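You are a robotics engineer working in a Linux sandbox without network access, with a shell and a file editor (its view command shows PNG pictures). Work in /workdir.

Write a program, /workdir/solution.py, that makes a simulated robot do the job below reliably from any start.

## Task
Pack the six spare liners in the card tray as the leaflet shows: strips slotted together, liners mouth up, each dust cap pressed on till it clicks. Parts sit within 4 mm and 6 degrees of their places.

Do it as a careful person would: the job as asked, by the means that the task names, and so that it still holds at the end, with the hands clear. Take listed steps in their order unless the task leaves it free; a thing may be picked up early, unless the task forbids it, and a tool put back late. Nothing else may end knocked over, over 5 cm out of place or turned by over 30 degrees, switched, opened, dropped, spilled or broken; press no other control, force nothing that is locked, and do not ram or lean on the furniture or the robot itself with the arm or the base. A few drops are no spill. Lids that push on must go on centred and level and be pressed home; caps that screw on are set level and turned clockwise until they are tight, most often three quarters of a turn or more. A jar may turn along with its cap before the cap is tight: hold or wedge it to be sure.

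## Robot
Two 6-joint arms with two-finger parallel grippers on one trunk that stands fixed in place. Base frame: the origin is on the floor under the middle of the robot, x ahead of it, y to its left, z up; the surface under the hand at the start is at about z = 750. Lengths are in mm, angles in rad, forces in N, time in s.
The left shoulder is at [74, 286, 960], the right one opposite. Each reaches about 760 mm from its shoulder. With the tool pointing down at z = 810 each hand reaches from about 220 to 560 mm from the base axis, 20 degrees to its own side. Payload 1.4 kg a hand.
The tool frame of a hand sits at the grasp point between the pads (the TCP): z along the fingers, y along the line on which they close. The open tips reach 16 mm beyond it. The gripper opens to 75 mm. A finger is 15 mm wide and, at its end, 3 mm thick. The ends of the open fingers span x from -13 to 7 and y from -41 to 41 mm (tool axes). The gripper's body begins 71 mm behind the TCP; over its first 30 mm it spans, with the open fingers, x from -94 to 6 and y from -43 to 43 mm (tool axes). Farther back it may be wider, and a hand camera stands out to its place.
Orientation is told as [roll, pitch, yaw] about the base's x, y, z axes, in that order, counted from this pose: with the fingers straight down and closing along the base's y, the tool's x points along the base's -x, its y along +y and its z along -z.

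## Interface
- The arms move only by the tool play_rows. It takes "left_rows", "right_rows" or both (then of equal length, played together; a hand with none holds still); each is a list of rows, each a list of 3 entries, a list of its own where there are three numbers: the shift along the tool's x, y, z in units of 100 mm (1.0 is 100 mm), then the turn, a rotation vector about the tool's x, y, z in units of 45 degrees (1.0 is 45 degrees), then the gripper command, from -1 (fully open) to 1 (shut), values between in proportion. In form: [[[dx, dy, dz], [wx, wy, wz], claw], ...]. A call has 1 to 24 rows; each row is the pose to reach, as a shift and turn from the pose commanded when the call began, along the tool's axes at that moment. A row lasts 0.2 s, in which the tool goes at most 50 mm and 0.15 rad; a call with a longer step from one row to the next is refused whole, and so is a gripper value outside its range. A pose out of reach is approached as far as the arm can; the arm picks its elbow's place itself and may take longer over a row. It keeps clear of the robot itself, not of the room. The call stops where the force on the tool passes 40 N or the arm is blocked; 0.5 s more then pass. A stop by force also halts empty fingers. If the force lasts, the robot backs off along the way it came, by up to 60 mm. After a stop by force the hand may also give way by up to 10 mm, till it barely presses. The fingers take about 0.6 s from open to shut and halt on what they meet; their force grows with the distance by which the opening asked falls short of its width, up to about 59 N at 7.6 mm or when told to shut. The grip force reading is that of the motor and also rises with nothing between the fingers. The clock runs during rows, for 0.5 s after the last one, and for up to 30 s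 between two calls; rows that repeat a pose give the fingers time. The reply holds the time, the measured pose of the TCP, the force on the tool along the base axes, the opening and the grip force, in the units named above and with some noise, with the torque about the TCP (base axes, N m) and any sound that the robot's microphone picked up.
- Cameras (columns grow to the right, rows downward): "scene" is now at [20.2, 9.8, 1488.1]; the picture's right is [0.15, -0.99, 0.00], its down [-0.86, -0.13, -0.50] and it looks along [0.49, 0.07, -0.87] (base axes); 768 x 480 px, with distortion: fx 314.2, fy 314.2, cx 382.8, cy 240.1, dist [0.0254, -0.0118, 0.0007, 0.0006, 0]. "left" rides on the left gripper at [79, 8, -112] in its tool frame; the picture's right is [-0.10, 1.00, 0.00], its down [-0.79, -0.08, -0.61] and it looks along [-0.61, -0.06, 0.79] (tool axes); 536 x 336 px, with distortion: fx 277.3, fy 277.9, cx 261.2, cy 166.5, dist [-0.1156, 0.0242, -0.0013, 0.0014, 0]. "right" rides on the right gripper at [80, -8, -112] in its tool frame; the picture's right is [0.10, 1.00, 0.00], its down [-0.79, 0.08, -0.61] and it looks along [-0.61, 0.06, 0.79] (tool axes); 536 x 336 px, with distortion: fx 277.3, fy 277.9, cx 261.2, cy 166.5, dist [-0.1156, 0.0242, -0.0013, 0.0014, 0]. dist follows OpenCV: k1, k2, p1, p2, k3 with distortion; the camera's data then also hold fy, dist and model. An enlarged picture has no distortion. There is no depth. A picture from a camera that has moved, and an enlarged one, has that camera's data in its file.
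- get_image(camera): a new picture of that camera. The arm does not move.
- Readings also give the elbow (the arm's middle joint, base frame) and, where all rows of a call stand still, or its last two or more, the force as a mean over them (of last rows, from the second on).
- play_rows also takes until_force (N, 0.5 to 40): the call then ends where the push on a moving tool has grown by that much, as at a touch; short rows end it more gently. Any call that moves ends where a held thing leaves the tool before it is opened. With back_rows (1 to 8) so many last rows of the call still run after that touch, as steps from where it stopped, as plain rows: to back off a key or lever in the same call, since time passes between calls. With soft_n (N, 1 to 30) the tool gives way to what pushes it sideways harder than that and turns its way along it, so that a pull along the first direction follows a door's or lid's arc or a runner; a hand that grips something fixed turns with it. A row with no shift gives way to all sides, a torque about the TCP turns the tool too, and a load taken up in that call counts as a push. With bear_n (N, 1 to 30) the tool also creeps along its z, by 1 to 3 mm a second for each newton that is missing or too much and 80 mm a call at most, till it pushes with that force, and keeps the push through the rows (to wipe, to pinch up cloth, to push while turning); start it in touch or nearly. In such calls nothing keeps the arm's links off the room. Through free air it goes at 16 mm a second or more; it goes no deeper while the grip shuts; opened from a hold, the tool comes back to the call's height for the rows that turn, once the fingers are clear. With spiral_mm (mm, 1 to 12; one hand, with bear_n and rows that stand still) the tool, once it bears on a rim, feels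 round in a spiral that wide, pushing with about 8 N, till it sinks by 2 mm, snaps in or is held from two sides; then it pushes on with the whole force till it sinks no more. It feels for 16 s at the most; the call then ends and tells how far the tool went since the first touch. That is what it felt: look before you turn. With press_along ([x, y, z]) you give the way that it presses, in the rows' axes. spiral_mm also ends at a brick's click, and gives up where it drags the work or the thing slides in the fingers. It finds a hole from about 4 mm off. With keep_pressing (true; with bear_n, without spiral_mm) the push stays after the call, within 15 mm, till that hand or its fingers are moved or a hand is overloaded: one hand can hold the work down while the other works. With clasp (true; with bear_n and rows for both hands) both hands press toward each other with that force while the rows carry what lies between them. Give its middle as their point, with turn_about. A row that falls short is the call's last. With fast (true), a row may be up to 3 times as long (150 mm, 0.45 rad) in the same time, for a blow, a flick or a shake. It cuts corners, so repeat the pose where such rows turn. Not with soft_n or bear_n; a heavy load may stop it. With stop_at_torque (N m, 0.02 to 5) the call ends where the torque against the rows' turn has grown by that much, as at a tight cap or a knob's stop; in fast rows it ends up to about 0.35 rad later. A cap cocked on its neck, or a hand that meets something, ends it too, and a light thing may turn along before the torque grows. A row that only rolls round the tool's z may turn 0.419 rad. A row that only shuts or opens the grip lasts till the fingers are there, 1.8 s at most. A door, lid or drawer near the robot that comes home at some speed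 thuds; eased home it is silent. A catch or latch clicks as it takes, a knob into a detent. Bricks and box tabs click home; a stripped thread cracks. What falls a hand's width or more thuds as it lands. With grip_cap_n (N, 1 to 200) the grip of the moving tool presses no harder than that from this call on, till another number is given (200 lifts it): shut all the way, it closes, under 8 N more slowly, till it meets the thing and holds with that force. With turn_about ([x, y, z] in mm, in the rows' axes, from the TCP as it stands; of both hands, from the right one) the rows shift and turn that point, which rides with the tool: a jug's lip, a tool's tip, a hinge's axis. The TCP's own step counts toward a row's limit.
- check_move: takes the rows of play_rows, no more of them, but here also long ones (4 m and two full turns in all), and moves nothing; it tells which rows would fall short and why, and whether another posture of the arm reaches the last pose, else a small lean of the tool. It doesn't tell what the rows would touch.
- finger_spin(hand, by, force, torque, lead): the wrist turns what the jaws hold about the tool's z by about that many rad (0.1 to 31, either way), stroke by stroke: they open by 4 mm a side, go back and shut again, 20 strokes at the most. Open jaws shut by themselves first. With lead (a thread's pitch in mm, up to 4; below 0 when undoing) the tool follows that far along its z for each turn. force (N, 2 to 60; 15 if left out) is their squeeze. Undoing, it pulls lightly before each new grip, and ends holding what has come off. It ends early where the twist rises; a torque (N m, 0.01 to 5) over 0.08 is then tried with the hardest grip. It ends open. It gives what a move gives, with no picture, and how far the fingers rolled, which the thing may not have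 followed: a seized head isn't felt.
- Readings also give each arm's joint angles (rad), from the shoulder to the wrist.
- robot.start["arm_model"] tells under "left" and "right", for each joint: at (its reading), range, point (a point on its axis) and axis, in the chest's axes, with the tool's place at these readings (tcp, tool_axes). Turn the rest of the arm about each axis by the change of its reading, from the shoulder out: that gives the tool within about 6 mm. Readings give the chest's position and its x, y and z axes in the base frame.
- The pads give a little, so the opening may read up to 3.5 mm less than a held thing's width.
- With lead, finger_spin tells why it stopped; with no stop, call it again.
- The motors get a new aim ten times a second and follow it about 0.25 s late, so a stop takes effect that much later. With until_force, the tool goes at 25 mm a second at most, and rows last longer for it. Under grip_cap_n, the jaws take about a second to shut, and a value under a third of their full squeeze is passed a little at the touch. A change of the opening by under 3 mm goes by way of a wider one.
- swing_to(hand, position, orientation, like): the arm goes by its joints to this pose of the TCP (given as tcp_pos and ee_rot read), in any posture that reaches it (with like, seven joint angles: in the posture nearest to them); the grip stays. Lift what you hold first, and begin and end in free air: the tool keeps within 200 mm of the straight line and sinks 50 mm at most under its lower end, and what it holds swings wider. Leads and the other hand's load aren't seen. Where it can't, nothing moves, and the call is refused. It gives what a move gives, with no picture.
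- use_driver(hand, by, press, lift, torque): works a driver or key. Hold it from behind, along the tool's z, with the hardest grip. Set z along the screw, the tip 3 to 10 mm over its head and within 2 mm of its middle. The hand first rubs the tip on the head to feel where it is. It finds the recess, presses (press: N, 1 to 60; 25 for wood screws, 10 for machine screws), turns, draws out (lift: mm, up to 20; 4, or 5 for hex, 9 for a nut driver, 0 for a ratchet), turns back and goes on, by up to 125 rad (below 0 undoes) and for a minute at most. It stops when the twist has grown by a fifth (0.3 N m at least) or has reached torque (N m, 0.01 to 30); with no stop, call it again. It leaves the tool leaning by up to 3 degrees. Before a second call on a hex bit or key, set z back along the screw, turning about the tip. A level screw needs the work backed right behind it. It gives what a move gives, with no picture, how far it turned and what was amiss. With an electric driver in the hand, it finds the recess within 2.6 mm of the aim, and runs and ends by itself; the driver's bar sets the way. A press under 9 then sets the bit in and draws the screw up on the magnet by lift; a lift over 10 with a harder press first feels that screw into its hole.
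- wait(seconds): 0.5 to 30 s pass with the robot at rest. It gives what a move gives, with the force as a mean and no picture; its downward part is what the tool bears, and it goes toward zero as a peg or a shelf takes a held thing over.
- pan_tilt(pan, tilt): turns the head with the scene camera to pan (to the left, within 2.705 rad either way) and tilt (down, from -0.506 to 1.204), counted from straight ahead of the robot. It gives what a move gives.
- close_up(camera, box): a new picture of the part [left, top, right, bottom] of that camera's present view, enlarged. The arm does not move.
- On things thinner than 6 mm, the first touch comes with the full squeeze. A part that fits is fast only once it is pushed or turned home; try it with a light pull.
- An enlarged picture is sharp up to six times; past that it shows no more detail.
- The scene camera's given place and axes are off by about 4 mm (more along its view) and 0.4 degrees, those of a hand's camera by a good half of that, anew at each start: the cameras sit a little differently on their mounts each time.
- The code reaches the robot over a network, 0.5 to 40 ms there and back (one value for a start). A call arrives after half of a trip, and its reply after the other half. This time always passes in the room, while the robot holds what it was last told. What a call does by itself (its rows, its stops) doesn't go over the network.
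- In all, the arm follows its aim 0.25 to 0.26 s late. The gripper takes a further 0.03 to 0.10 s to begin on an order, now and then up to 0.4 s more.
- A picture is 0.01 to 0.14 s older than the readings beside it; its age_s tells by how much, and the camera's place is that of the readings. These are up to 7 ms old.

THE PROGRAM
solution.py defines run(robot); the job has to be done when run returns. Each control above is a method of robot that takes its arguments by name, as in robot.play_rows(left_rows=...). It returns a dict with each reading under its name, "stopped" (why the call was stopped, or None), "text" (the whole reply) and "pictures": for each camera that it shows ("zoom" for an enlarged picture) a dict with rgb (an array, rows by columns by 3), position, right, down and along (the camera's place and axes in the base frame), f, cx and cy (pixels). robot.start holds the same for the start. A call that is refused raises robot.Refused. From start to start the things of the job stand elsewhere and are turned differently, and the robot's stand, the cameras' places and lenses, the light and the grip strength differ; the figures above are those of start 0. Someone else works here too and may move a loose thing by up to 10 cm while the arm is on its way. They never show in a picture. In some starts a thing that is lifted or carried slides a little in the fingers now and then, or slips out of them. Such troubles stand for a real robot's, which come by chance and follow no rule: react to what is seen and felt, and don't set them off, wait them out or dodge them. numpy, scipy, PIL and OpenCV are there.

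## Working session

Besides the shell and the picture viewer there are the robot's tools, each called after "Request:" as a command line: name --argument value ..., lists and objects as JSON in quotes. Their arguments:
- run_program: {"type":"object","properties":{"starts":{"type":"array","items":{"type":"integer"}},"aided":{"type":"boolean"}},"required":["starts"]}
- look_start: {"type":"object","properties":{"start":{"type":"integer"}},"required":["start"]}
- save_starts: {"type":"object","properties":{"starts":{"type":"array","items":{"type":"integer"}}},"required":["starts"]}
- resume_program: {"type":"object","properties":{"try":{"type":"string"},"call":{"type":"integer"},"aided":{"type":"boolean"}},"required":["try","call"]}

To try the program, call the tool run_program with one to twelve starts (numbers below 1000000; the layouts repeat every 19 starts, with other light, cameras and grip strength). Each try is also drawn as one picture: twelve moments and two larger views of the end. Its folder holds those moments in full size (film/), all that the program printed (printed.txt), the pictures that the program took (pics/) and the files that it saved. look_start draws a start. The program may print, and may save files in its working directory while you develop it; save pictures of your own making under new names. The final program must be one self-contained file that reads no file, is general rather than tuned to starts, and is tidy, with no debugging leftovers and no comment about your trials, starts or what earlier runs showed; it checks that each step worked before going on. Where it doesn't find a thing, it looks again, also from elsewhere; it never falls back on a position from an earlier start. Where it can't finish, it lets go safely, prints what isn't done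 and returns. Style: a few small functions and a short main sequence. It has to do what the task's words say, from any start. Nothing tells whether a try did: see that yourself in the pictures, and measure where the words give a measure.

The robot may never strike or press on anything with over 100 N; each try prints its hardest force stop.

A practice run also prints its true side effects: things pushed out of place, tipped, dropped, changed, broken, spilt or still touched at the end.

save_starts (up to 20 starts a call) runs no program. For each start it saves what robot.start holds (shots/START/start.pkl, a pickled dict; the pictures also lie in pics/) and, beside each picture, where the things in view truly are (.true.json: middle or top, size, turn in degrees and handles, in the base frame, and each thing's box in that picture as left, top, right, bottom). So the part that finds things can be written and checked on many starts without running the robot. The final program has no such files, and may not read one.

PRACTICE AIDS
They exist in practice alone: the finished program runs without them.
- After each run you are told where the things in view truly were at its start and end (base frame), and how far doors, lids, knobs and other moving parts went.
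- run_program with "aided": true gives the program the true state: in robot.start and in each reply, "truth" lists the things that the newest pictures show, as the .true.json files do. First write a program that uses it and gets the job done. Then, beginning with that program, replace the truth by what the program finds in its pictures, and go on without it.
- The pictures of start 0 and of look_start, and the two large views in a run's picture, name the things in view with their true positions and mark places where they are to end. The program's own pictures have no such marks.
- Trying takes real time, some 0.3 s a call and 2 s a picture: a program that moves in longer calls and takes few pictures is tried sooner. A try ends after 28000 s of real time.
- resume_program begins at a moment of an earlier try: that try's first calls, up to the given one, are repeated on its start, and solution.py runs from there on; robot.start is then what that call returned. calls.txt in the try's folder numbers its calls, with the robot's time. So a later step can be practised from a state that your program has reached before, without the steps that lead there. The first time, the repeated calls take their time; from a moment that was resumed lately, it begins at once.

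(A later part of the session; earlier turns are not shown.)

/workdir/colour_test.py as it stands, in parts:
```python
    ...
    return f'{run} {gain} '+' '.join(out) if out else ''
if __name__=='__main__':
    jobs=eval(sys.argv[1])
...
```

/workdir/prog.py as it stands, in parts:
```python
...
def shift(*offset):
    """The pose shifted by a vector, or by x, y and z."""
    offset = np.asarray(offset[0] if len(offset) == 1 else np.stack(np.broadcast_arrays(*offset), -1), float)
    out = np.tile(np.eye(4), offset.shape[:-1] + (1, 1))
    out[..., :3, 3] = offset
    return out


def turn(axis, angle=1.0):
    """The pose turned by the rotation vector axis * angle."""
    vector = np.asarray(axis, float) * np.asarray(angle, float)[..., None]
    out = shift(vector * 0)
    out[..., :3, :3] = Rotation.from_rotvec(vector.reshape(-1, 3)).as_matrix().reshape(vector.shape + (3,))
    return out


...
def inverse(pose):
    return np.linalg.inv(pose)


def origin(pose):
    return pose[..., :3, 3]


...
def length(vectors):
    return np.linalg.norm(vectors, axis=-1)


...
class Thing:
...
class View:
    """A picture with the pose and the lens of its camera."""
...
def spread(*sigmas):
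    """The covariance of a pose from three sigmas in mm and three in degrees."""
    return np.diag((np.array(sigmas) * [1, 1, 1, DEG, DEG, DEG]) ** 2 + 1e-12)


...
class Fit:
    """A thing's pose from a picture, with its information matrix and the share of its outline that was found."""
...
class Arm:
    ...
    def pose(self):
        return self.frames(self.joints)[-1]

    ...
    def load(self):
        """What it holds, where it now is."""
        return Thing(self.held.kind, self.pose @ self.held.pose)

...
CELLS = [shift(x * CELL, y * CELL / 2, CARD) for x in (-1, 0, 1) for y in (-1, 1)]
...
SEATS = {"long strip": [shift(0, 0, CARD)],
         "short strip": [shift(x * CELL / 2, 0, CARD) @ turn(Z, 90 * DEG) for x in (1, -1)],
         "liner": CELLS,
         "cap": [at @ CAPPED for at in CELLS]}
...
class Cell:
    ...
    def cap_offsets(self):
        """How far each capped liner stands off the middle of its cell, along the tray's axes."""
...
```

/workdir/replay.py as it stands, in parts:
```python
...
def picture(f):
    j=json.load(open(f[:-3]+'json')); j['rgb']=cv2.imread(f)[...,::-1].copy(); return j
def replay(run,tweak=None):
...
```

```bash
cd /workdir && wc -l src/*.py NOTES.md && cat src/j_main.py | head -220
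```

```text
   133 src/a_geometry.py
   215 src/b_things.py
   219 src/c_vision.py
   183 src/d_survey.py
   222 src/e_arm.py
   214 src/f_plan.py
   428 src/g_cell.py
   270 src/h_handling.py
   140 src/i_strips.py
   197 src/j_main.py
    23 NOTES.md
  2244 total


# ---------------------------------------------------------------- the job

TOLERANCE, LINER_PLAY = 4.0, 3.5       # how far a part may be off its place, and how far a cell lets a liner go


def fetch(cell, things, choose):
    """Picks up one of the things, as chosen. A fallen liner is first studied, and may need a second grip."""
    plan = choose(things)
    if plan.arm and plan.thing is not plan.arm.held and tilt(plan.thing.pose) > 10 * DEG:
        cell.study(plan.arm, plan.thing)
        plan = choose([plan.thing])
    note("PLAN", plan)
    if plan.arm and plan.thing is not plan.arm.held:
        pick_up(cell, plan)
    if plan.arm and plan.place is None:
        regrip_liner(cell, plan.arm)
        plan = choose([plan.arm.held])
        note("PLAN", plan)
    if plan.place is None:
        raise Trouble(f"no arm can carry the next {things[0].kind}")
    return plan


def set_aside(cell, thing):
    place = cell.tray_home @ SEATS[thing.kind][0]
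    later = filled_tray(cell) if thing.kind == "cap" else filled_tray(cell)[:1]
    plan = fetch(cell, [thing], lambda things: staged_carry(cell, things[0], place, later))
    set_down(cell, plan.arm, plan.place)


def clear_tray(cell):
    """Stands up elsewhere any liner that leans on the tray."""
    for thing in cell.held:
        set_aside(cell, thing)
    for liner in cell.parts("liner"):
        if tilt(liner.pose) > 10 * DEG and cell.tray.distance(liner.hull(0)).min() < 15:
            set_aside(cell, liner)


def uncover_caps(cell):
    """Moves into the open any cap that the filled tray would hem in, and first what is in the way of that."""
    clear_tray(cell)
    for cap in cell.parts("cap"):
        enough = pick_cost(cell, cap, cell.fixed) + 1.5
        if cap not in cell.loose or pick_cost(cell, cap, cell.fixed + filled_tray(cell)) <= enough:
            continue
        drag_tray(cell, drag_away_from(cell, cap, enough))
        for neighbour in sorted(cell.loose, key=lambda thing: thing.distance(origin(cap.pose)))[1:3]:
            without = [thing for thing in cell.things(but=cap) if thing is not neighbour]
            if pick_cost(cell, cap, cell.things(but=cap)) > max(enough, pick_cost(cell, cap, without) + 1):
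                set_aside(cell, neighbour)
        if pick_cost(cell, cap, cell.things(but=cap)) < enough + 1:
            set_aside(cell, cap)


def draw_tray_near(cell):
    drag_tray(cell, drag_for_strips(cell))


def put_tray_back(cell):
    if tray_goal(cell) is not cell.tray.pose and not cell.held:
        drag_tray(cell, plan_drag(cell, tray_goal(cell)))


def free_a_cap(cell):
    """Where all caps that are left are hard to grip, sweeps one out into the open."""
    for _ in range(3):
        caps = [cap for cap in cell.parts("cap") if cap in cell.loose]
        easiest = min((pick_cost(cell, cap, cell.things(but=cap)) for cap in caps), default=0)
        plan = cheapest(plan_slide(cell, cap) for cap in caps) if easiest > 2.2 else NO_CARRY
        if plan.cost >= easiest + 1:
            return
        note("PLAN", plan)
        slide_cap(cell, plan)


PREPARE = {"long strip": draw_tray_near, "short strip": draw_tray_near, "liner": put_tray_back, "cap": free_a_cap}
PUT = {"long strip": put_strip, "short strip": put_strip, "liner": put_liner, "cap": put_cap}


def pack(cell, kind):
    """Fills the seats of one kind of part."""
    while cell.free_seats(kind):
        seat = cell.next_seat(kind)
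        if not cell.parts(kind):
            cell.search(kind)
        PREPARE[kind](cell)
        tray = cell.tray.pose
        plan = fetch(cell, cell.parts(kind), lambda things: choose_carry(cell, things, tray @ seat))
        if length(origin(plan.place - tray @ seat)) > 1:
            set_down(cell, plan.arm, plan.place)
            continue
        PUT[kind](cell, plan.arm, inverse(tray) @ plan.place)
        cell.packed.append(Thing(kind, seat))
        let_go(plan.arm, HANDLING[kind].release, HANDLING[kind].back)
        for arm in cell.arms:
            arm.shunned.clear()
        note("DONE", cell, kind)


def centre_liners(cell):
    """Only in a corner of its cell is a liner too far off its place, so those near one are moved."""
    for _ in range(5):
        offsets = cell.cap_offsets()
        at_worst = length(np.minimum(np.abs(offsets[:, :2]) + 0.7, LINER_PLAY))
        if at_worst.max() < TOLERANCE:
            return
        for i in np.flatnonzero(at_worst >= TOLERANCE):
            reseat_liner(cell, SEATS["cap"][i], offsets[i])
    raise Trouble("a liner stays off the middle of its cell")


def get_clear(cell, arm):
    """Lifts a hand away from whatever it touches."""
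    if has_slid(arm):
        heights, radii = PROFILES["liner"][7:-1].T
        slid = np.interp(-arm.width / 2, -radii, heights) - carry(inverse(arm.held.pose), 15 * Z)[2]
        arm.held.pose = arm.held.pose @ shift(0, 0, -slid)
    elif not still_holds(arm) and arm.opening < OPEN:
        arm.held = None
        arm.grip(min(arm.width + 12, OPEN))
    for _ in range(5):
        if clearance(arm, arm.joints, cell.things(), arm.width, arm.held) > 15:
            break
        ways = [Z, Z - unit(origin(arm.pose) - arm.base)] + [-arm.pose[:3, 2]]
        poses = shift(30 * unit(np.array(ways if arm.held else ways[::-1]))) @ arm.pose
        for pose in poses[~np.isnan(arm.joints_for(poses)[:, 0])][:1]:
            arm.line_to(pose, 7, touching=True)


def recover(cell, afresh):
    """Gets the hands clear and looks anew. To begin afresh, a part in hand is set down or gripped anew."""
    for arm in cell.arms:
        arm.shunned.append(arm.joints)
        get_clear(cell, arm)
    for arm in cell.arms:
        if has_slid(arm):
            leave_on_bench(cell, arm)
        if arm.held and not cell.track_tray():
            cell.travel(arm, arm.aside)
            cell.find_tray(cell.head_view(cell.overview()))
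        if arm.held and afresh and arm.held.kind in PROFILES:
            set_aside(cell, arm.held)
        elif arm.held and afresh:
            regrip_strip(cell, arm, cell.next_seat(arm.held.kind))
    if not cell.held:
        cell.survey()


def persist(cell, step, *details):
    """Does a step, and takes it up again after each setback for as long as there is progress."""
    setbacks = collections.Counter()
    while True:
        try:
            if setbacks:
                recover(cell, setbacks[len(cell.packed)] in (2, 4))
            return step(cell, *details)
        except cell.mishaps as setback:
            note("SETBACK", setback)
            setbacks[len(cell.packed)] += 1
            if setbacks[len(cell.packed)] > 5:
                raise
            print(f"Setback: {setback}.")


def withdraw(cell, arm):
    """Rests whatever the hand still holds on the bench, and parks the arm."""
    get_clear(cell, arm)
    if arm.held and arm.held.kind in PROFILES and not has_slid(arm):
        set_aside(cell, arm.held)
    elif arm.held:
        leave_on_bench(cell, arm)
    cell.park(arm)


def run(robot):
    cell, verdict = Cell(robot), "The tray is packed."
    try:
        cell.first_survey()
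        for arm in cell.arms:
            persist(cell, Cell.calibrate, arm)
        persist(cell, clear_tray)
        persist(cell, pack, "long strip")
        persist(cell, pack, "short strip")
        persist(cell, uncover_caps)
        persist(cell, pack, "liner")
        persist(cell, pack, "cap")
        persist(cell, centre_liners)
    except cell.mishaps as trouble:
        left_over = ", ".join(f"{len(cell.free_seats(kind))} x {kind}" for kind in SEATS if cell.free_seats(kind))
        verdict = f"Giving up: {trouble}. Not done: {left_over or 'the check that each liner is in its place'}."
    for arm in cell.arms if cell.tray else []:
        with contextlib.suppress(*cell.mishaps):
            withdraw(cell, arm)
    print(verdict)
```

```bash
cd /workdir && grep -n "def cap_offsets" -A32 src/g_cell.py; grep -n "def reseat_liner" -A40 src/h_handling.py; grep -n "def plan_reseat" -A10 src/*.py; grep -n "def put_liner" -A28 src/h_handling.py; grep -n "def let_go" -A16 src/h_handling.py; cat capstat.py | head -60
```

```text
180:    def cap_offsets(self):
181-        """How far each capped liner stands off the middle of its cell, along the tray's axes."""
182-        for arm in self.arms:
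183-            self.park(arm)
184-        view = self.head_look(np.vstack([thing.hull(12) for thing in [self.tray] + self.contents]))
185-        tray = widening_fit(view, self.tray, spread(3, 3, 1.5, 0.03, 0.03, 1.5), self.things(but=self.tray))
186-        caps = [Fit(view, Thing("cap", tray.pose @ seat), spread(2.5, 2.5, 0, 0, 0, 0)) for seat in SEATS["cap"]]
187-        note("final", view, tray, caps, self)
188-        if min(fit.support for fit in [tray] + caps) < 0.45:
189-            raise Trouble("the head does not see the tray with its six caps")
190-        return origin(inverse(tray.pose) @ [fit.pose for fit in caps] - SEATS["cap"]) * [1, 1, 0]
191-
192-    # ---- looking with the hands
193-
194-    def calibrate(self, arm):
195-        """Learns the errors of an arm's readings from views of the tray."""
196-        for joints in viewpoints(arm, carry(self.tray.pose, 40 * Z), self.things(), 7):
197-            self.travel(arm, joints)
198-            view = arm.look()
199-            fit = widening_fit(view, self.tray, 2 * arm.doubt(view, self.tray.pose), self.things(but=self.tray))
200-            note("cal", view, fit, self.tray)
201-            if fit.support > 0.8 and fit.count > 100:
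202-                arm.learn(view, fit, self.tray.pose)
203-        if len(arm.sightings) < 4:
204-            raise Trouble(f"the {arm.side} hand's camera did not find the tray")
205-
206-    def see_tray(self, arm):
207-        """The tray's pose as this hand now sees it."""
208-        view, others = arm.look(), self.things(but=self.tray) + ([arm.load] if arm.held else [])
209-        fit = widening_fit(view, self.tray, 2 * arm.doubt(view, self.tray.pose) + spread(3, 3, 1, 0.2, 0.2, 1.5), others)
210-        note("tray", view, fit, self.tray, others)
211-        if fit.support < 0.65 or fit.count < 40:
212-            raise Trouble("the tray is not where it was")
249:def reseat_liner(cell, seat, offset):
250-    """Lifts a capped liner a little and sets it down nearer the middle of its cell."""
251-    plan, way = plan_reseat(cell, Thing("cap", cell.tray.pose @ shift(offset) @ seat)), HANDLING["liner"]
252-    note("PLAN", plan)
253-    if not plan.arm:
254-        raise Trouble("no hand gets at a liner that stands off its place")
255-    arm, aim = plan.arm, approach(cell, plan, way.release, way.back)
256-    arm.held = Thing("liner", inverse(plan.holding @ shut_on(arm, "liner", aim)))
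257-    move = -cell.tray.pose[:3, :3] @ offset
258-    goal, down = origin(arm.load.pose) + move, shift(move) @ arm.pose
259-    try:
260-        for _ in range(4):
261-            for height in (8, 3, -3):
262-                arm.line_to(shift(0, 0, height) @ down, 3, touching=True)
263-                note("at", height, origin(arm.load.pose) - goal, arm.force, arm.width)
264-            miss = (origin(arm.load.pose) - goal) * [1, 1, 0]
265-            note("reseat", cell.tray.pose[:3, :3].T @ miss * np.where(origin(seat) < 0, -1, 1))
266-            if length(miss) < 1.5 or not still_holds(arm):
267-                break
268-            down = shift(-0.7 * miss) @ down
269-    finally:
270-        let_go(arm, way.release, way.back)
src/g_cell.py:357:def plan_reseat(cell, cap):
src/g_cell.py-358-    """The cheapest grip on the shoulder of a packed liner, which the hand finds by its cap."""
src/g_cell.py-359-    others, way = [thing for thing in cell.things() if length(origin(thing.pose - cap.pose)[:2]) > 10], HANDLING["liner"]
src/g_cell.py-360-    spin, pitch = grid(SPINS, np.arange(-50, 1, 5) * DEG)
src/g_cell.py-361-    grips = round_grips(91, spin, pitch, 13, pitch ** 2)
src/g_cell.py-362-    stages = [cap.pose @ inverse(CAPPED) @ grips.holding @ shift(0, 0, -back) for back in (0, 25, way.back)]
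src/g_cell.py-363-    return cheapest(Carry(cost, arm, cap, inverse(CAPPED) @ grip, grip) for arm in cell.arms
src/g_cell.py-364-                    for grip, cost in zip(grips.holding, grips.cost + awkwardness(arm, stages, others, way.release, 10)))
src/g_cell.py-365-
src/g_cell.py-366-
src/g_cell.py-367-def plan_slide(cell, cap):
178:def put_liner(cell, arm, seat):
179-    """Lowers a liner a little clear of the strips' edges, and then along their faces past the tray's rim."""
180-    outward = np.sign(origin(seat).round()) * [1, 1, 0]
181-    way = shift(np.outer([2, 2, -2, -2, 0, 0], outward) + np.outer([74, 57, 56, 36, 10, -4], Z)) @ seat
182-    cell.travel(arm, arm.reach(cell.tray.pose @ shift(0, 0, HANDLING["liner"].drop) @ seat @ inverse(arm.held.pose)))
183-    for trust, offset in ((0.2, 0), (1, 0), (0.8, 6), (0.8, -6)):
184-        if not cell.track_tray():
185-            raise Trouble("the tray is not where it was")
186-        seen = seen_grip(arm, arm.look(arm.load.hull(12)))
187-        grip = shift(offset * unit(seen[:3, 0] * [1, 1, 0])) @ between(inverse(arm.held.pose), seen, trust)
188-        if lower(arm, cell.tray.pose @ way @ grip):
189-            return
190-        arm.line_to(cell.tray.pose @ shift(0, 0, HANDLING["liner"].drop) @ seat @ grip, 6, touching=True)
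191-    raise Trouble("the liner does not go down into its cell")
192-
193-
194-def see_lip(cell, arm, seat):
195-    """Holds the cap a little beyond its liner, so that the hand's camera sees both. Returns the cap's place and the grip."""
196-    place = cell.tray.pose @ seat
197-    tool = place @ inverse(arm.held.pose)
198-    beyond = unit(origin(place - tool @ arm.mount) * [1, 1, 0])
199-    cell.travel(arm, arm.reach(shift(14 * beyond + 44 * Z) @ tool))
200-    view = arm.look(np.vstack([arm.load.hull(6), Thing("cap", place).hull(12)]))
201-    liner = Thing("liner", place @ inverse(CAPPED))
202-    fit = widening_fit(view, liner, arm.doubt(view, liner.pose) + spread(4, 4, 1.5, 0.5, 0.5, 0), [arm.load], lip_outline)
203-    note("lip", view, fit, liner, [arm.load])
204-    if fit.support < 0.65 or fit.count < 25:
205-        raise Trouble("a liner's lip is not in sight")
206-    return shift(carry(fit.pose, LINER_HEIGHT * Z) - carry(liner.pose, LINER_HEIGHT * Z)) @ place, seen_grip(arm, view)
76:def let_go(arm, opening, back):
77-    """Takes the strain out of the arm, opens the fingers and draws them back."""
78-    arm.held = None
79-    arm.press(0 * Z, 0)
80-    arm.grip(opening)
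81-    arm.line_to(arm.pose @ shift(0, 0, -back), 9)
82-
83-
84-def lower(arm, tools):
85-    """Goes down through tool poses, the first of them in free air. False if what it holds is stopped on the way."""
86-    arm.line_to(tools[0], 8, touching=True)
87-    arm.settle(tools[0], 2.0)
88-    for tool in tools[1:]:
89-        arm.line_to(tool, 4, touching=True)
90-        note("down", origin(arm.pose - tool), arm.force)
91-        if origin(arm.pose - tool)[2] > 13:
92-            return False
import glob,re,sys,collections
rows=[]
for f in sorted(glob.glob('runs/0[3-9]*/log.txt')):
    if f[5:8]<(sys.argv[1] if len(sys.argv)>1 else '030'): continue
    cur=None
    for l in open(f):
        m=re.match(r'PLAN #\d+ t\d+ (\w+) cap ([\d.]+) .* pitch \[([\d.]+) ([\d.]+)\]',l)
        if m and float(m[3])<170:
            if cur and cur[3]: rows.append(cur+[0])
            cur=[f[5:-8],m[1],float(m[4]),0]
        if cur and '_lip]' in l: cur[3]+=1
        if cur and l.startswith('DONE cap'): rows.append(cur+[1]); cur=None
    if cur and cur[3]: rows.append(cur+[0])
d=collections.defaultdict(list)
for r in rows: d[(round(r[2]/5)*5,r[1])].append(r[3] if r[4] else -r[3])
for k in sorted(d): print(k,d[k])
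```

```bash
cd /workdir && for s in 251 270 224 225 226 227 228 229 230 231 232 233; do echo "== $s"; tail -n 14 runs/060_start$s/calls.txt | cut -c1-60 | awk '{printf "%s | ", $0} END {print ""}' | cut -c1-700; done; ls runs/060_start224/pics | tail -12; cat replay.py | head -70
```

```text
== 251
628 1248.1 s play_rows | 629 1249.7 s play_rows | 630 1251.8 s play_rows | 631 1253.6 s play_rows | 632 1255.3 s play_rows | 633 1257.0 s play_rows | 634 1258.5 s play_rows | 635 1260.0 s play_rows | 636 1263.2 s play_rows | 637 1266.3 s play_rows | 638 1269.2 s play_rows | 639 1269.2 s close_up | 640 1271.5 s play_rows | 641 1273.0 s play_rows | 
== 270
616 1229.4 s play_rows | 617 1231.1 s play_rows | 618 1233.0 s play_rows | 619 1234.8 s play_rows | 620 1236.3 s play_rows | 621 1238.2 s play_rows | 622 1239.7 s play_rows | 623 1241.0 s play_rows | 624 1244.1 s play_rows | 625 1247.4 s play_rows | 626 1250.3 s play_rows | 627 1250.3 s close_up | 628 1252.5 s play_rows | 629 1254.0 s play_rows | 
== 224
562 1177.4 s play_rows | 563 1179.1 s play_rows | 564 1180.8 s play_rows | 565 1182.5 s play_rows | 566 1184.2 s play_rows | 567 1185.8 s play_rows | 568 1187.3 s play_rows | 569 1188.6 s play_rows | 570 1191.7 s play_rows | 571 1195.2 s play_rows | 572 1198.3 s play_rows | 573 1198.3 s close_up | 574 1200.6 s play_rows | 575 1202.1 s play_rows | 
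== 225
595 1280.2 s play_rows | 596 1281.7 s play_rows | 597 1284.6 s play_rows | 598 1288.7 s play_rows | 599 1290.4 s play_rows | 600 1292.0 s play_rows | 601 1293.5 s play_rows | 602 1295.0 s play_rows | 603 1297.3 s play_rows | 604 1301.1 s play_rows | 605 1304.8 s play_rows | 606 1304.8 s close_up | 607 1306.8 s play_rows | 608 1308.3 s play_rows | 
== 226
831 1702.4 s play_rows | 832 1703.5 s play_rows | 833 1705.5 s play_rows | 834 1707.4 s play_rows | 835 1709.2 s play_rows | 836 1711.1 s play_rows | 837 1712.7 s play_rows | 838 1714.2 s play_rows | 839 1717.6 s play_rows | 840 1720.8 s play_rows | 841 1724.1 s play_rows | 842 1724.1 s close_up | 843 1726.6 s play_rows | 844 1728.2 s play_rows | 
== 227
653 1322.0 s play_rows | 654 1323.3 s play_rows | 655 1325.1 s play_rows | 656 1326.8 s play_rows | 657 1328.3 s play_rows | 658 1330.2 s play_rows | 659 1331.8 s play_rows | 660 1333.3 s play_rows | 661 1336.6 s play_rows | 662 1340.3 s play_rows | 663 1343.9 s play_rows | 664 1343.9 s close_up | 665 1346.1 s play_rows | 666 1347.7 s play_rows | 
== 228
517 1059.0 s play_rows | 518 1060.3 s play_rows | 519 1062.3 s play_rows | 520 1064.0 s play_rows | 521 1065.1 s play_rows | 522 1067.1 s play_rows | 523 1068.6 s play_rows | 524 1070.1 s play_rows | 525 1073.3 s play_rows | 526 1076.7 s play_rows | 527 1079.9 s play_rows | 528 1079.9 s close_up | 529 1082.2 s play_rows | 530 1083.7 s play_rows | 
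== 229
810 1636.0 s play_rows | 811 1637.7 s play_rows | 812 1639.4 s play_rows | 813 1641.2 s play_rows | 814 1642.9 s play_rows | 815 1644.6 s play_rows | 816 1646.2 s play_rows | 817 1647.7 s play_rows | 818 1651.0 s play_rows | 819 1654.2 s play_rows | 820 1657.5 s play_rows | 821 1657.5 s close_up | 822 1659.8 s play_rows | 823 1661.4 s play_rows | 
== 230
700 1396.0 s play_rows | 701 1397.5 s play_rows | 702 1399.5 s play_rows | 703 1401.2 s play_rows | 704 1402.5 s play_rows | 705 1404.4 s play_rows | 706 1405.9 s play_rows | 707 1407.4 s play_rows | 708 1410.6 s play_rows | 709 1413.7 s play_rows | 710 1416.6 s play_rows | 711 1416.7 s close_up | 712 1419.1 s play_rows | 713 1420.5 s play_rows | 
== 231
506 1043.6 s play_rows | 507 1044.7 s play_rows | 508 1046.5 s play_rows | 509 1048.2 s play_rows | 510 1049.4 s play_rows | 511 1051.1 s play_rows | 512 1052.7 s play_rows | 513 1054.2 s play_rows | 514 1057.6 s play_rows | 515 1061.3 s play_rows | 516 1065.1 s play_rows | 517 1065.1 s close_up | 518 1067.6 s play_rows | 519 1069.2 s play_rows | 
== 232
731 1451.3 s play_rows | 732 1452.8 s play_rows | 733 1455.6 s play_rows | 734 1459.9 s play_rows | 735 1462.0 s play_rows | 736 1463.6 s play_rows | 737 1465.1 s play_rows | 738 1467.5 s play_rows | 739 1469.8 s play_rows | 740 1473.2 s play_rows | 741 1476.5 s play_rows | 742 1476.6 s close_up | 743 1479.2 s play_rows | 744 1480.7 s play_rows | 
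== 233
563 1172.0 s play_rows | 564 1173.1 s play_rows | 565 1174.8 s play_rows | 566 1176.7 s play_rows | 567 1178.0 s play_rows | 568 1179.7 s play_rows | 569 1181.2 s play_rows | 570 1182.7 s play_rows | 571 1186.1 s play_rows | 572 1190.6 s play_rows | 573 1194.9 s play_rows | 574 1194.9 s close_up | 575 1197.2 s play_rows | 576 1198.5 s play_rows | 
558_zoom.json
558_zoom.png
576_zoom.json
576_zoom.png
587_zoom.json
587_zoom.png
603_zoom.json
603_zoom.png
607_zoom.json
607_zoom.png
628_zoom.json
628_zoom.png
"""replays the first survey of a run from its saved pictures"""
from harness import *
import json,glob,types
def picture(f):
    j=json.load(open(f[:-3]+'json')); j['rgb']=cv2.imread(f)[...,::-1].copy(); return j
def replay(run,tweak=None):
    files=sorted(glob.glob(f'/workdir/runs/{run}/pics/*.png'))[3:11]; P=[picture(f) for f in files]
    if tweak:
        for p in P: p['rgb']=tweak(p['rgb'])
    it=iter(P)
    robot=types.SimpleNamespace(Refused=KeyError,start=pickle.load(open('/workdir/shots/0/start.pkl','rb')),pan_tilt=lambda **k:0,get_image=lambda **k:{'pictures':{'scene':next(it)}},close_up=lambda **k:{'pictures':{'zoom':next(it)}})
    cell=Cell(robot)
    for a in cell.arms: a.joints=a.parked; a.follow=lambda *a:0
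    out={}
    def note(tag,*a):
        if tag=='stock': out['view']=a[0]
        if tag=='fixture': out[a[0]]=a[1:]
    prog.note=note; cell.first_survey(); return cell,out
```

```bash
cd /workdir && sed -n 60,135p src/g_cell.py; grep -n "^class View" -A34 src/c_vision.py; grep -n "^class Fit" -A62 src/c_vision.py; grep -n "def widening_fit" -A14 src/*.py; grep -h "reseat" runs/0*/log.txt | head -40
```

```text
        if np.abs(arm.joints - arm.parked).max() > 0.15:
            arm.follow(plan_route(arm, arm.parked, self.things()))

    def travel(self, arm, joints):
        """Parks the other arm and takes this one to a posture, the last stretch after a fresh reading."""
        self.park(self.arms[arm is self.arms[0]])
        route = np.vstack([arm.joints, plan_route(arm, joints, self.things())])
        route = np.vstack([np.linspace(a, b, 30) for a, b in zip(route, route[1:])])
        remaining = row_count(arm.frames(route[::-1])[-1], 1.0)[::-1]
        if remaining[0] > 120:
            arm.follow(route[remaining > 40])
            route = route[remaining <= 40]
        arm.follow(route, 20)

    # ---- looking with the head

    def head_view(self, picture):
        """A view from the head, blind where the arms are."""
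        view = View(picture, self.head.pose)
        for arm in self.arms:
            centres, radii = arm_spheres(arm, arm.joints, arm.width)
            for pixel, size in zip(view.project(centres), (radii + 7) * view.focal[0] / length(centres - view.eye)):
                cv2.circle(view.blind, tuple(pixel.astype(int).tolist()), int(size), 1, -1)
        return view

    def enlarge(self, box):
        return self.robot.close_up(camera="scene", box=[float(edge) for edge in box])["pictures"]["zoom"]

    def head_look(self, points):
        return self.head_view(self.enlarge(self.head.box_around(points)))

    def overview(self):
        """The whole bench, joined from six enlarged pictures."""
        full = np.array(self.head.rgb.shape[1::-1])
        pixels = np.clip(self.head.project(WORK_AREA), 1, full - 1)
        size = full * (np.ptp(pixels, axis=0) / full / [3, 2]).max() * 1.06
        low, high = np.minimum(pixels.min(0), full - size - 1), np.maximum(pixels.max(0) - size, 0)
        corners = np.stack(grid(np.linspace(low[0], high[0], 3), (low[1], high[1])), -1)
        return mosaic([self.enlarge(np.r_[corner, corner + size]) for corner in corners])

    def first_survey(self):
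        """Swings the arms aside and finds everything, with the head turned another way if something is not seen."""
        for arm in self.arms:
            arm.follow([np.r_[arm.joints[0], arm.parked[1:]], arm.parked])
        for pan, down in HEAD_TURNS[:-1]:
            with contextlib.suppress(*self.mishaps):
                return self.find_everything(pan, down)
        self.find_everything(*HEAD_TURNS[-1])

    def find_everything(self, pan, down):
        self.robot.pan_tilt(pan=pan, tilt=down)
        picture = self.robot.get_image(camera="scene")["pictures"]["scene"]
        self.head = View(picture, camera_pose(picture))
        overview = self.overview()
        rough = find_fixture(self.head_view(overview), "tray")
        height = Fit(self.head_look(rough.hull(20)), rough, spread(8, 8, 10, 0.3, 0.3, 2)).pose[2, 3]
        self.head = View(picture, shift(0, 0, BENCH - height) @ self.head.pose)
        view = self.head_view(overview)
        self.tray, self.holder, self.rack, leaflet = (find_fixture(view, kind) for kind in ("tray", "holder", "rack", "leaflet"))
        self.bench, self.tray_home = find_bench(view), self.tray.pose
        self.fixed += [self.holder, self.rack, leaflet]
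        self.take_stock(view)

    def survey(self):
        """Parks the arms and finds the loose things anew."""
        for arm in self.arms:
            self.park(arm)
        view = self.head_view(self.overview())
        self.find_tray(view)
        self.take_stock(view)

    def find_tray(self, view):
        if not self.track_tray(view):
            found = nearest_turn(find_fixture(view, "tray").pose, self.tray.pose)
            self.tray.pose, self.tray_home = found, found @ inverse(self.tray.pose) @ self.tray_home

9:class View:
10-    """A picture with the pose and the lens of its camera."""
11-
12-    def __init__(self, picture, pose):
13-        self.rgb, self.pose, self.eye = picture["rgb"], pose, origin(pose)
14-        self.focal = np.array([picture["f"], picture.get("fy", picture["f"])])
15-        self.centre = np.array([picture["cx"], picture["cy"]])
16-        self.dist = np.array(picture.get("dist", np.zeros(5)), float)
17-        self.smooth = cv2.GaussianBlur(self.rgb.astype(np.float32), (0, 0), 1.0)
18-        self.blind = np.zeros(self.rgb.shape[:2], np.uint8)
19-        self._edge_maps = None
20-
21-    def project(self, points):
22-        local = (np.asarray(points, float) - self.eye) @ self.pose[:3, :3]
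23-        depth = np.maximum(local[..., 2], 1.0)
24-        x, y = local[..., 0] / depth, local[..., 1] / depth
25-        k1, k2, p1, p2, k3 = self.dist
26-        r = np.minimum(x * x + y * y, 4.0)
27-        gain = 1 + r * (k1 + r * (k2 + r * k3))
28-        bent = [x * gain + 2 * p1 * x * y + p2 * (r + 2 * x * x), y * gain + 2 * p2 * x * y + p1 * (r + 2 * y * y)]
29-        return np.stack(bent, -1) * self.focal + self.centre
30-
31-    def on_plane(self, pixels, height):
32-        """Where the rays of pixels meet a level plane."""
33-        flat = ((np.asarray(pixels, float) - self.centre) / self.focal).reshape(-1, 1, 2)
34-        flat = cv2.undistortPoints(flat, np.eye(3), self.dist)[:, 0]
35-        rays = np.c_[flat, np.ones(len(flat))] @ self.pose[:3, :3].T
36-        return (self.eye + rays * (height - self.eye[2]) / rays[:, 2:]).reshape(np.shape(pixels)[:-1] + (3,))
37-
38-    def box_around(self, points):
39-        """The part of the picture to enlarge so that it shows the points; all of it if there are none."""
40-        size = np.array(self.rgb.shape[1::-1], float)
41-        pixels = np.array([0 * size, size]) if points is None else np.clip(self.project(points), 0, size)
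42-        half = size / 2 * np.clip((np.ptp(pixels, axis=0) / size).max(), 0.17, 1)
43-        middle = np.clip((pixels.min(0) + pixels.max(0)) / 2, half, size - half)
185:class Fit:
186-    """A thing's pose from a picture, with its information matrix and the share of its outline that was found."""
187-
188-    def __init__(self, view, thing, covariance, others=(), outline=None):
189-        self.pose, self.support, self.count, self.information = thing.pose, 0.0, 0, np.zeros((6, 6))
190-        edges = visible_outline(view, thing, others, outline)
191-        if len(edges) >= 12:
192-            self.pose = rough_fit(view, thing.pose, edges, covariance)
193-            edges = visible_outline(view, Thing(thing.kind, self.pose), others, outline)
194-        if len(edges) >= 12:
195-            for reach in (4, 3, 2.5, 2, 2):
196-                self.refine(view, edges, thing.pose, np.linalg.inv(covariance), reach)
197-
198-    def refine(self, view, edges, expected, prior, reach):
199-        pixels, normals, signed = drawn(view, self.pose, edges)
200-        offsets, found = view.edge_offsets(pixels, normals, signed, reach)
201-        slopes = (pixel_slopes(view, self.pose, edges[:, :3]) * normals).sum(-1).T
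202-        drift, step = as_step(inverse(expected) @ self.pose), np.zeros(6)
203-        for _ in range(4):
204-            weights = found / (1 + ((offsets - slopes @ step) / (0.25 * reach)) ** 2)
205-            self.information = slopes.T @ (slopes * weights[:, None])
206-            step = np.linalg.solve(self.information + prior, slopes.T @ (weights * offsets) - prior @ drift)
207-        self.pose = self.pose @ nudge(step)
208-        self.count = int((found & (np.abs(offsets - slopes @ step) < 1.2)).sum())
209-        self.support = self.count / len(edges)
210-
211-
212-def widening_fit(view, thing, covariance, others=(), outline=None, enough=0.9):
213-    """A fit that looks ever farther from the expected pose while much of the outline is missing."""
214-    fits = []
215-    for scale in (1, 2.2, 4.5):
216-        fits.append(Fit(view, thing, scale ** 2 * covariance, others, outline))
217-        if fits[-1].support > enough:
218-            break
219-    return fits[np.argmax([fit.support - 0.04 * i for i, fit in enumerate(fits)])]
src/c_vision.py:212:def widening_fit(view, thing, covariance, others=(), outline=None, enough=0.9):
src/c_vision.py-213-    """A fit that looks ever farther from the expected pose while much of the outline is missing."""
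src/c_vision.py-214-    fits = []
src/c_vision.py-215-    for scale in (1, 2.2, 4.5):
src/c_vision.py-216-        fits.append(Fit(view, thing, scale ** 2 * covariance, others, outline))
src/c_vision.py-217-        if fits[-1].support > enough:
src/c_vision.py-218-            break
src/c_vision.py-219-    return fits[np.argmax([fit.support - 0.04 * i for i, fit in enumerate(fits)])]
    reseat_liner(cell, CELLS[i], offsets[i])
  File "/workdir/prog.py", line 1827, in reseat_liner
reseat [6.3 -4.4 9.0] [3.0 7.1 0.0]
reseat [2.0 -1.9 9.0] [1.4 2.3 0.0]
reseat [-0.7 0.4 8.5] [-0.3 -0.8 0.0]
reseat [0.0 0.5 0.0] [0.5 -0.1 0.0]
reseat [2.9 -0.7 -1.3] [-0.1 -3.0 0.0]
reseat [-2.7 1.6 -0.3] [1.0 2.9 0.0]
reseat [-0.7 0.3 -1.2] [0.1 0.8 0.0]
reseat [1.7 3.3 0.0]
reseat [1.5 3.5 0.0]
reseat [-0.2 -1.1 0.0]
reseat [0.9 3.3 0.0]
reseat [-0.9 1.5 0.0]
reseat [-0.4 -1.2 0.0]
reseat [-0.1 -4.0 0.0]
reseat [-0.4 -3.0 0.0]
reseat [-0.8 -2.5 0.0]
reseat [-0.3 0.5 0.0]
reseat [2.7 -2.2 0.0]
reseat [-0.4 0.3 0.0]
reseat [1.5 3.6 0.0]
reseat [3.9 2.8 0.0]
reseat [1.7 1.7 0.0]
reseat [-0.1 0.4 0.0]
reseat [2.2 3.9 0.0]
reseat [2.4 2.6 0.0]
reseat [0.0 0.2 0.0]
reseat [0.1 2.2 0.0]
reseat [-1.4 2.8 0.0]
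reseat [-2.3 2.6 0.0]
reseat [0.3 0.9 0.0]
reseat [1.4 -1.0 0.0]
reseat [0.0 -1.3 0.0]
reseat [-0.4 1.9 0.0]
reseat [-0.5 1.9 0.0]
reseat [0.1 2.0 0.0]
reseat [0.1 2.3 0.0]
reseat [-0.7 -1.4 0.0]
reseat [-0.3 -2.0 0.0]
```

```bash
cd /workdir && cat > final_replay.py <<'EOF'
import os
os.environ['OMP_NUM_THREADS']='1';os.environ['OPENBLAS_NUM_THREADS']='1'
from replay import *
import io,contextlib,multiprocessing as mp
with contextlib.redirect_stdout(io.StringIO()):
    from end060 import D
def one(s):
    run=f'060_start{s}'
    cell,out=replay(run)
    t,st,li,t0=D[s]
    a=np.radians(t[2]); home=cell.tray.pose
    guess=shift(t[0]-t0[0],t[1]-t0[1],0)@home@turn(Z,np.radians(t[2]-t0[2]))
    sign=np.sign(guess[:2,0]@[np.cos(a),np.sin(a)])
    if sign<0: guess=guess@turn(Z,np.pi)
    cell.tray.pose=guess; cell.loose=[]
    cell.packed=[Thing(k,seat) for k in SEATS for seat in SEATS[k]]
    P=picture(sorted(glob.glob(f'runs/{run}/pics/*zoom.png'),key=lambda f:int(os.path.basename(f).split('_')[0]))[-1])
    cell.robot.close_up=lambda **k:{'pictures':{'zoom':P}}
    keep={}
    def note(tag,*a):
        if tag=='final': keep['a']=a
    prog.note=note
    cell.cap_offsets(); cell.tray.pose=keep['a'][1].pose
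    off=cell.cap_offsets()[:,:2]
    R=np.array([[np.cos(a),-np.sin(a)],[np.sin(a),np.cos(a)]])
    c=np.mean([t[:2],st[0][:2],np.mean([st[1][:2],st[2][:2]],0),np.mean([st[1][:2],st[2][:2]],0)],0)
    L=(np.array(li)-c)@R; cells=origin(np.array(CELLS))[:,:2]
    k=np.linalg.norm(L[None]-cells[:,None],axis=2).argmin(1)
    return s,off,L[k]-cells,P,cell.head.pose,cell.tray.pose
if __name__=='__main__':
    res=mp.Pool(4).map(one,list(D))
    pickle.dump(res,open('final_replay.pkl','wb'))
    for s,off,tr,*_ in res:
        print(s,' '.join(f'({o[0]:4.1f},{o[1]:4.1f}|{t[0]:4.1f},{t[1]:4.1f})' for o,t in zip(off,tr)),'max seen %.1f'%length(off).max())
    e=np.array([r[1]-r[2] for r in res]); print('rms',np.sqrt((e**2).mean((0,1))),'mean per run',e.mean(1).round(1).tolist())
EOF
nproc; time python3 final_replay.py 2>&1 | tail -20
```

```text
2
251 (-0.6,-1.3|-0.3,-0.9) (-2.6, 1.0|-2.3, 1.7) ( 2.2, 0.6| 2.1, 0.1) (-0.5,-0.4| 0.9,-0.4) (-1.0, 2.9|-0.3, 2.6) (-3.3, 0.2|-1.7, 0.1) max seen 3.3
270 (-2.1,-0.9|-1.3,-0.6) (-1.5,-0.7|-0.9,-0.5) (-2.9, 1.2|-2.1, 1.1) (-0.8, 0.1| 0.2, 0.0) (-3.7,-0.3|-3.2,-1.3) (-3.4,-0.2|-2.7,-0.2) max seen 3.7
224 (-1.3,-0.8|-1.0,-1.5) (-2.2,-0.0|-2.0,-0.5) (-2.2,-1.9|-2.0,-2.5) (-1.5,-3.0|-2.0,-3.5) ( 1.3, 0.7| 1.0, 0.5) ( 1.5,-0.2| 1.0, 0.5) max seen 3.3
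225 (-1.4,-2.3|-1.7,-3.0) (-1.1,-0.6|-1.4,-0.8) (-0.1, 1.2| 0.1, 1.7) (-1.3,-1.2|-2.2,-1.3) ( 2.1,-1.5| 2.5,-0.6) (-1.4,-0.2|-2.1, 0.2) max seen 2.7
226 (-0.3, 2.6|-0.3, 1.6) (-1.1, 0.1|-0.4,-1.1) (-1.8, 0.7|-1.4, 0.1) (-1.4, 0.0|-1.2,-0.3) ( 0.9, 0.7| 1.1, 0.7) ( 0.4, 1.4| 0.0, 1.0) max seen 2.6
227 ( 1.5,-1.5| 2.4,-1.8) ( 0.5, 0.3| 1.1, 0.1) ( 2.0, 0.6| 2.8,-0.4) ( 1.6,-2.4| 1.8,-3.6) ( 2.5, 0.7| 3.1,-0.4) (-0.4,-0.6| 0.2,-1.3) max seen 2.9
228 (-0.1,-1.6|-0.0,-2.9) (-0.9,-2.3|-0.9,-3.4) (-1.1,-0.7|-1.5,-1.6) ( 2.2,-0.9| 2.1,-1.9) (-0.7, 1.9|-1.2, 1.1) ( 1.8,-1.5| 1.2,-1.9) max seen 2.5
229 (-1.6,-1.2|-0.8,-1.4) ( 2.2,-1.7| 2.6,-1.8) (-1.8,-1.9|-1.4,-2.8) ( 1.3,-0.6| 1.8,-1.2) (-1.0,-0.2|-0.3,-1.0) (-0.9, 0.5|-0.1, 0.3) max seen 2.8
230 (-0.1, 0.6| 0.6,-0.9) ( 1.6, 0.9| 2.1, 0.3) (-0.3, 0.2| 0.5,-0.7) ( 0.5,-0.5| 0.2,-0.7) ( 1.9,-1.6| 2.8,-2.0) ( 0.0, 1.3| 0.0, 0.5) max seen 2.5
231 (-1.5,-0.9|-1.8, 0.1) (-2.5,-0.7|-1.7,-0.4) ( 1.7, 2.0| 1.4, 2.4) (-0.9,-2.5|-0.9,-2.4) (-0.8,-2.3|-1.4,-3.0) (-0.4, 0.5| 0.3,-0.3) max seen 2.6
232 ( 0.7,-0.7| 0.6,-1.0) ( 1.2,-0.4| 1.4, 0.2) ( 1.5,-2.4| 1.7,-2.8) (-2.5,-0.1|-1.4,-0.3) (-0.5,-2.9|-0.1,-3.3) ( 1.7, 2.2| 3.0, 1.7) max seen 3.0
233 ( 1.4, 0.5| 0.7, 0.7) ( 0.1,-0.3|-0.7,-0.2) ( 0.5, 1.9|-0.2, 2.0) (-0.2,-1.6|-1.1,-0.8) ( 1.7, 0.7| 1.5, 0.9) ( 0.2,-3.5|-0.2,-3.1) max seen 3.6
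rms [0.6 0.6] mean per run [[-0.7, -0.0], [-0.7, 0.1], [0.1, 0.3], [0.2, -0.1], [-0.2, 0.6], [-0.6, 0.8], [0.2, 0.9], [-0.6, 0.5], [-0.4, 0.7], [-0.0, -0.1], [-0.5, 0.2], [0.6, -0.3]]
real	2m7.084s
user	4m0.142s
sys	0m6.523s
```

```bash
cd /workdir && cat > final_var.py <<'EOF'
from harness import *
res=pickle.load(open('final_replay.pkl','rb'))
for tl,zz in ((0.03,1.5),(0.1,1.5),(0.3,1.5),(0.03,0.3)):
    E=[]
    for s,off,tr,P,head,tray in res:
        view=View(P,head); T=Thing('tray',tray)
        others=[Thing(k,tray@seat) for k in SEATS for seat in SEATS[k]]
        f=Fit(view,T,spread(3,3,zz,tl,tl,1.5),others)
        caps=[Fit(view,Thing('cap',f.pose@seat),spread(2.5,2.5,0,0,0,0)) for seat in SEATS['cap']]
        E.append(origin(inverse(f.pose)@[c.pose for c in caps]-SEATS['cap'])[:,:2]-tr)
    E=np.array(E); print(tl,zz,np.round(100*np.sqrt((E**2).mean((0,1)))),np.round(100*np.abs(E).max()))
off=np.array([r[1] for r in res]); tr=np.array([r[2] for r in res])
for g in (0.7,0.9,1.0,1.1,1.2):
    flag=length(np.minimum(np.abs(off)+g,3.5))>=4
    print(g,'flagged',flag.sum(),'worst unflagged truth',np.sort(length(tr)[~flag])[-3:].round(1))
EOF
time timeout 200 python3 final_var.py; for s in 251 270 224 225 226 227 228 229 230 231 232 233; do python3 - $s <<'EOF'
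import sys,glob,json,os
s=sys.argv[1]
F=sorted(glob.glob(f'runs/060_start{s}/pics/*zoom.json'),key=lambda f:int(os.path.basename(f).split('_')[0]))[-16:]
print(s,' '.join(os.path.basename(f).split('_')[0]+('H' if json.load(open(f))['position'][2]>1400 else 'h') for f in F))
EOF
done; grep -h -i "^final\|final_\|offs" runs/05[4-7]*/log.txt | head -30 | cut -c1-220
```

```text
0.03 1.5 [63. 64.] 156.0
0.1 1.5 [61. 68.] 166.0
0.3 1.5 [64. 81.] 212.0
0.03 0.3 [66. 64.] 165.0
0.7 flagged 1 worst unflagged truth [3.4 3.6 4. ]
0.9 flagged 7 worst unflagged truth [3.4 3.4 3.6]
1.0 flagged 12 worst unflagged truth [3.4 3.4 3.6]
1.1 flagged 15 worst unflagged truth [3.3 3.4 3.6]
1.2 flagged 19 worst unflagged truth [3.1 3.3 3.4]
251 513H 514H 519h 529h 549h 561h 579h 590h 603h 619h 629h 647h 657h 671H 674h 695H
270 481h 490h 505h 515h 533h 545h 562h 571h 582h 593h 611h 620h 633H 638h 663h 685H
224 429h 442h 451h 467h 476h 493h 504h 524h 533h 548h 558h 576h 587h 603H 607h 628H
225 516H 517H 518H 519H 520H 524h 535h 549h 563h 577h 589h 608h 618h 630h 644h 662H
226 701H 702H 703H 708h 717h 736h 749h 764h 776h 792h 810H 813h 834h 855h 879h 902H
227 516h 526h 543h 552h 563h 580h 592h 611h 623h 640h 649h 664h 678h 695H 699h 723H
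228 386h 403h 415h 432h 442h 457h 467h 485h 495h 510h 520h 535H 539h 559H 563h 580H
229 729h 741H 742H 743H 744H 745H 746H 750h 759h 781h 790h 807H 811h 838h 858h 882H
230 532h 547h 557h 575h 586h 604h 615h 627h 644h 653h 671H 675h 698h 722h 745h 769H
231 370h 382h 393h 407h 417h 433h 445h 458h 471h 490h 500h 518h 529h 547H 551h 571H
232 670h 688h 700h 710h 726h 737h 756h 765H 766H 767H 768H 769H 770H 774h 784h 802H
233 436h 453h 463h 479h 488h 508h 517h 531h 540h 552h 564h 581h 591h 608H 612h 629H
FINAL [146] seen (-1.9 -0.2) (-1.8  1.5) ( 1.2 -0.4) ( 0.6  1.6) ( 1.2 -0.4) (-0.3  1.3) 0.91 0.83
FINAL       true (-1.9 -0.9) (-2.2  2.2) ( 1.0 -1.1) ( 1.4  2.4) ( 1.3 -0.6) (-0.3  1.5)
FINAL [086] seen (-1.7 -0.6) ( 0.5  1.5) (-2.1 -3.0) (-0.4  1.8) (-3.0  2.0) (-3.0 -3.1) 0.97 0.83
FINAL       true (-2.4 -0.6) ( 0.4  1.6) (-1.5 -3.5) (-0.4  2.5) (-2.6  1.6) (-3.5 -2.6)
FINAL [090] seen (-1.6 -0.6) ( 0.5  1.5) (-2.6 -0.3) (-0.4  1.7) ( 0.5 -0.2) (-0.0  0.9) 0.99 0.81
FINAL       true (-2.4 -0.6) ( 0.4  1.6) (-1.6 -0.5) (-0.4  2.5) ( 1.5 -1.3) (-0.4  2.4)
FINAL [123] seen ( 0.2 -2.9) (-3.0  1.6) ( 2.6 -2.9) ( 1.6  2.1) ( 1.9 -0.9) ( 1.1  2.7) 0.95 0.85
FINAL       true ( 0.2 -3.9) (-3.4  2.3) ( 2.0 -3.6) ( 1.5  2.7) ( 1.4 -1.1) ( 0.7  3.2)
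FINAL [126] seen ( 0.2 -2.3) ( 0.2 -0.6) ( 0.9  0.8) ( 1.6  2.0) ( 1.9 -0.9) ( 1.1  2.7) 0.95 0.84
FINAL       true ( 0.1 -2.9) ( 0.4  0.0) ( 0.3  0.6) ( 1.5  2.7) ( 1.4 -1.1) ( 0.7  3.2)
FINAL [098] seen (-2.5 -2.2) (-1.3  0.7) (-2.3  0.7) (-2.8  2.5) (-1.7 -2.0) ( 0.5 -0.4) 0.95 0.81
FINAL       true (-2.3 -1.7) (-1.7  0.9) (-1.8  1.5) (-2.2  2.7) (-0.6 -1.1) ( 1.7 -0.9)
FINAL [101] seen (-0.0  0.3) (-1.3  0.7) (-2.3  0.7) ( 0.4  0.5) (-1.7 -1.9) ( 0.5 -0.4) 0.98 0.81
FINAL       true ( 0.8  0.1) (-0.7  0.9) (-2.8  1.4) ( 0.7  0.5) (-1.6 -1.1) ( 0.7 -0.9)
FINAL [108] seen (-0.1 -3.0) (-1.8  2.9) ( 0.3 -3.2) ( 2.1  0.2) ( 1.3  1.3) ( 3.1  0.8) 0.89 0.82
FINAL       true ( 0.1 -3.1) (-1.6  2.1) ( 0.5 -3.9) ( 1.6  0.7) ( 1.1  0.5) ( 2.1  1.5)
FINAL [110] seen (-0.0 -2.3) (-0.4 -0.3) ( 0.3 -2.8) ( 2.0  0.0) ( 1.3  1.4) ( 3.1  0.6) 0.98 0.82
FINAL       true (-0.2 -2.1) (-0.1 -0.3) ( 0.7 -2.9) ( 1.8 -0.3) ( 1.1  0.5) ( 2.1  1.5)
FINAL [092] seen ( 2.1 -2.0) (-3.5 -3.3) (-2.6  0.7) ( 0.3  0.9) (-1.6 -1.3) (-2.9  0.9) 0.98 0.83
FINAL       true ( 3.1 -2.7) (-2.8 -2.8) (-2.8 -0.2) (-0.4  1.6) (-2.7 -1.8) (-3.2  0.9)
FINAL [094] seen ( 2.0 -2.0) ( 1.2  1.2) (-2.6  0.7) ( 0.3  0.9) (-1.6 -1.3) (-2.9  0.9) 0.98 0.83
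FINAL       true ( 2.1 -2.7) ( 1.6  1.9) (-2.8 -0.2) (-0.4  1.6) (-1.7 -1.8) (-3.2  0.9)
FINAL [092] seen ( 3.7 -2.8) (-0.8  0.6) (-3.1  2.1) (-0.1  2.2) (-3.6 -3.1) (-3.4  2.6) 0.81 0.82
FINAL       true ( 2.5 -4.3) (-2.4  1.4) (-2.4  1.5) ( 0.4  2.5) (-3.5 -3.6) (-2.6  2.6)
FINAL [097] seen (-1.6  2.8) (-0.8  0.5) (-0.1  0.3) (-0.2  2.2) (-0.1 -0.4) (-1.0  1.0) 0.83 0.81
FINAL       true (-2.6  1.6) (-2.4  1.4) ( 0.6 -0.5) ( 1.4  2.5) ( 0.6 -0.6) (-0.6  0.6)
FINAL [099] seen (-0.5  0.5) (-0.8  0.6) (-0.1  0.3) (-0.2  2.2) (-0.2 -0.4) (-1.1  1.0) 0.85 0.81
FINAL       true (-1.6 -0.4) (-2.4  1.4) ( 0.6 -0.5) ( 1.4  2.5) ( 0.6 -0.6) (-0.6  0.6)
FINAL [091] seen (-1.2 -2.0) ( 3.5  1.1) (-1.5  2.1) (-3.7 -2.2) (-2.1 -2.8) (-3.4  2.9) 0.91 0.82
FINAL       true (-1.9 -1.7) ( 2.9  0.9) (-1.2  2.5) (-3.0 -2.4) (-1.0 -2.2) (-2.7  3.3)
real	0m28.329s
user	0m28.209s
sys	0m0.286s
```

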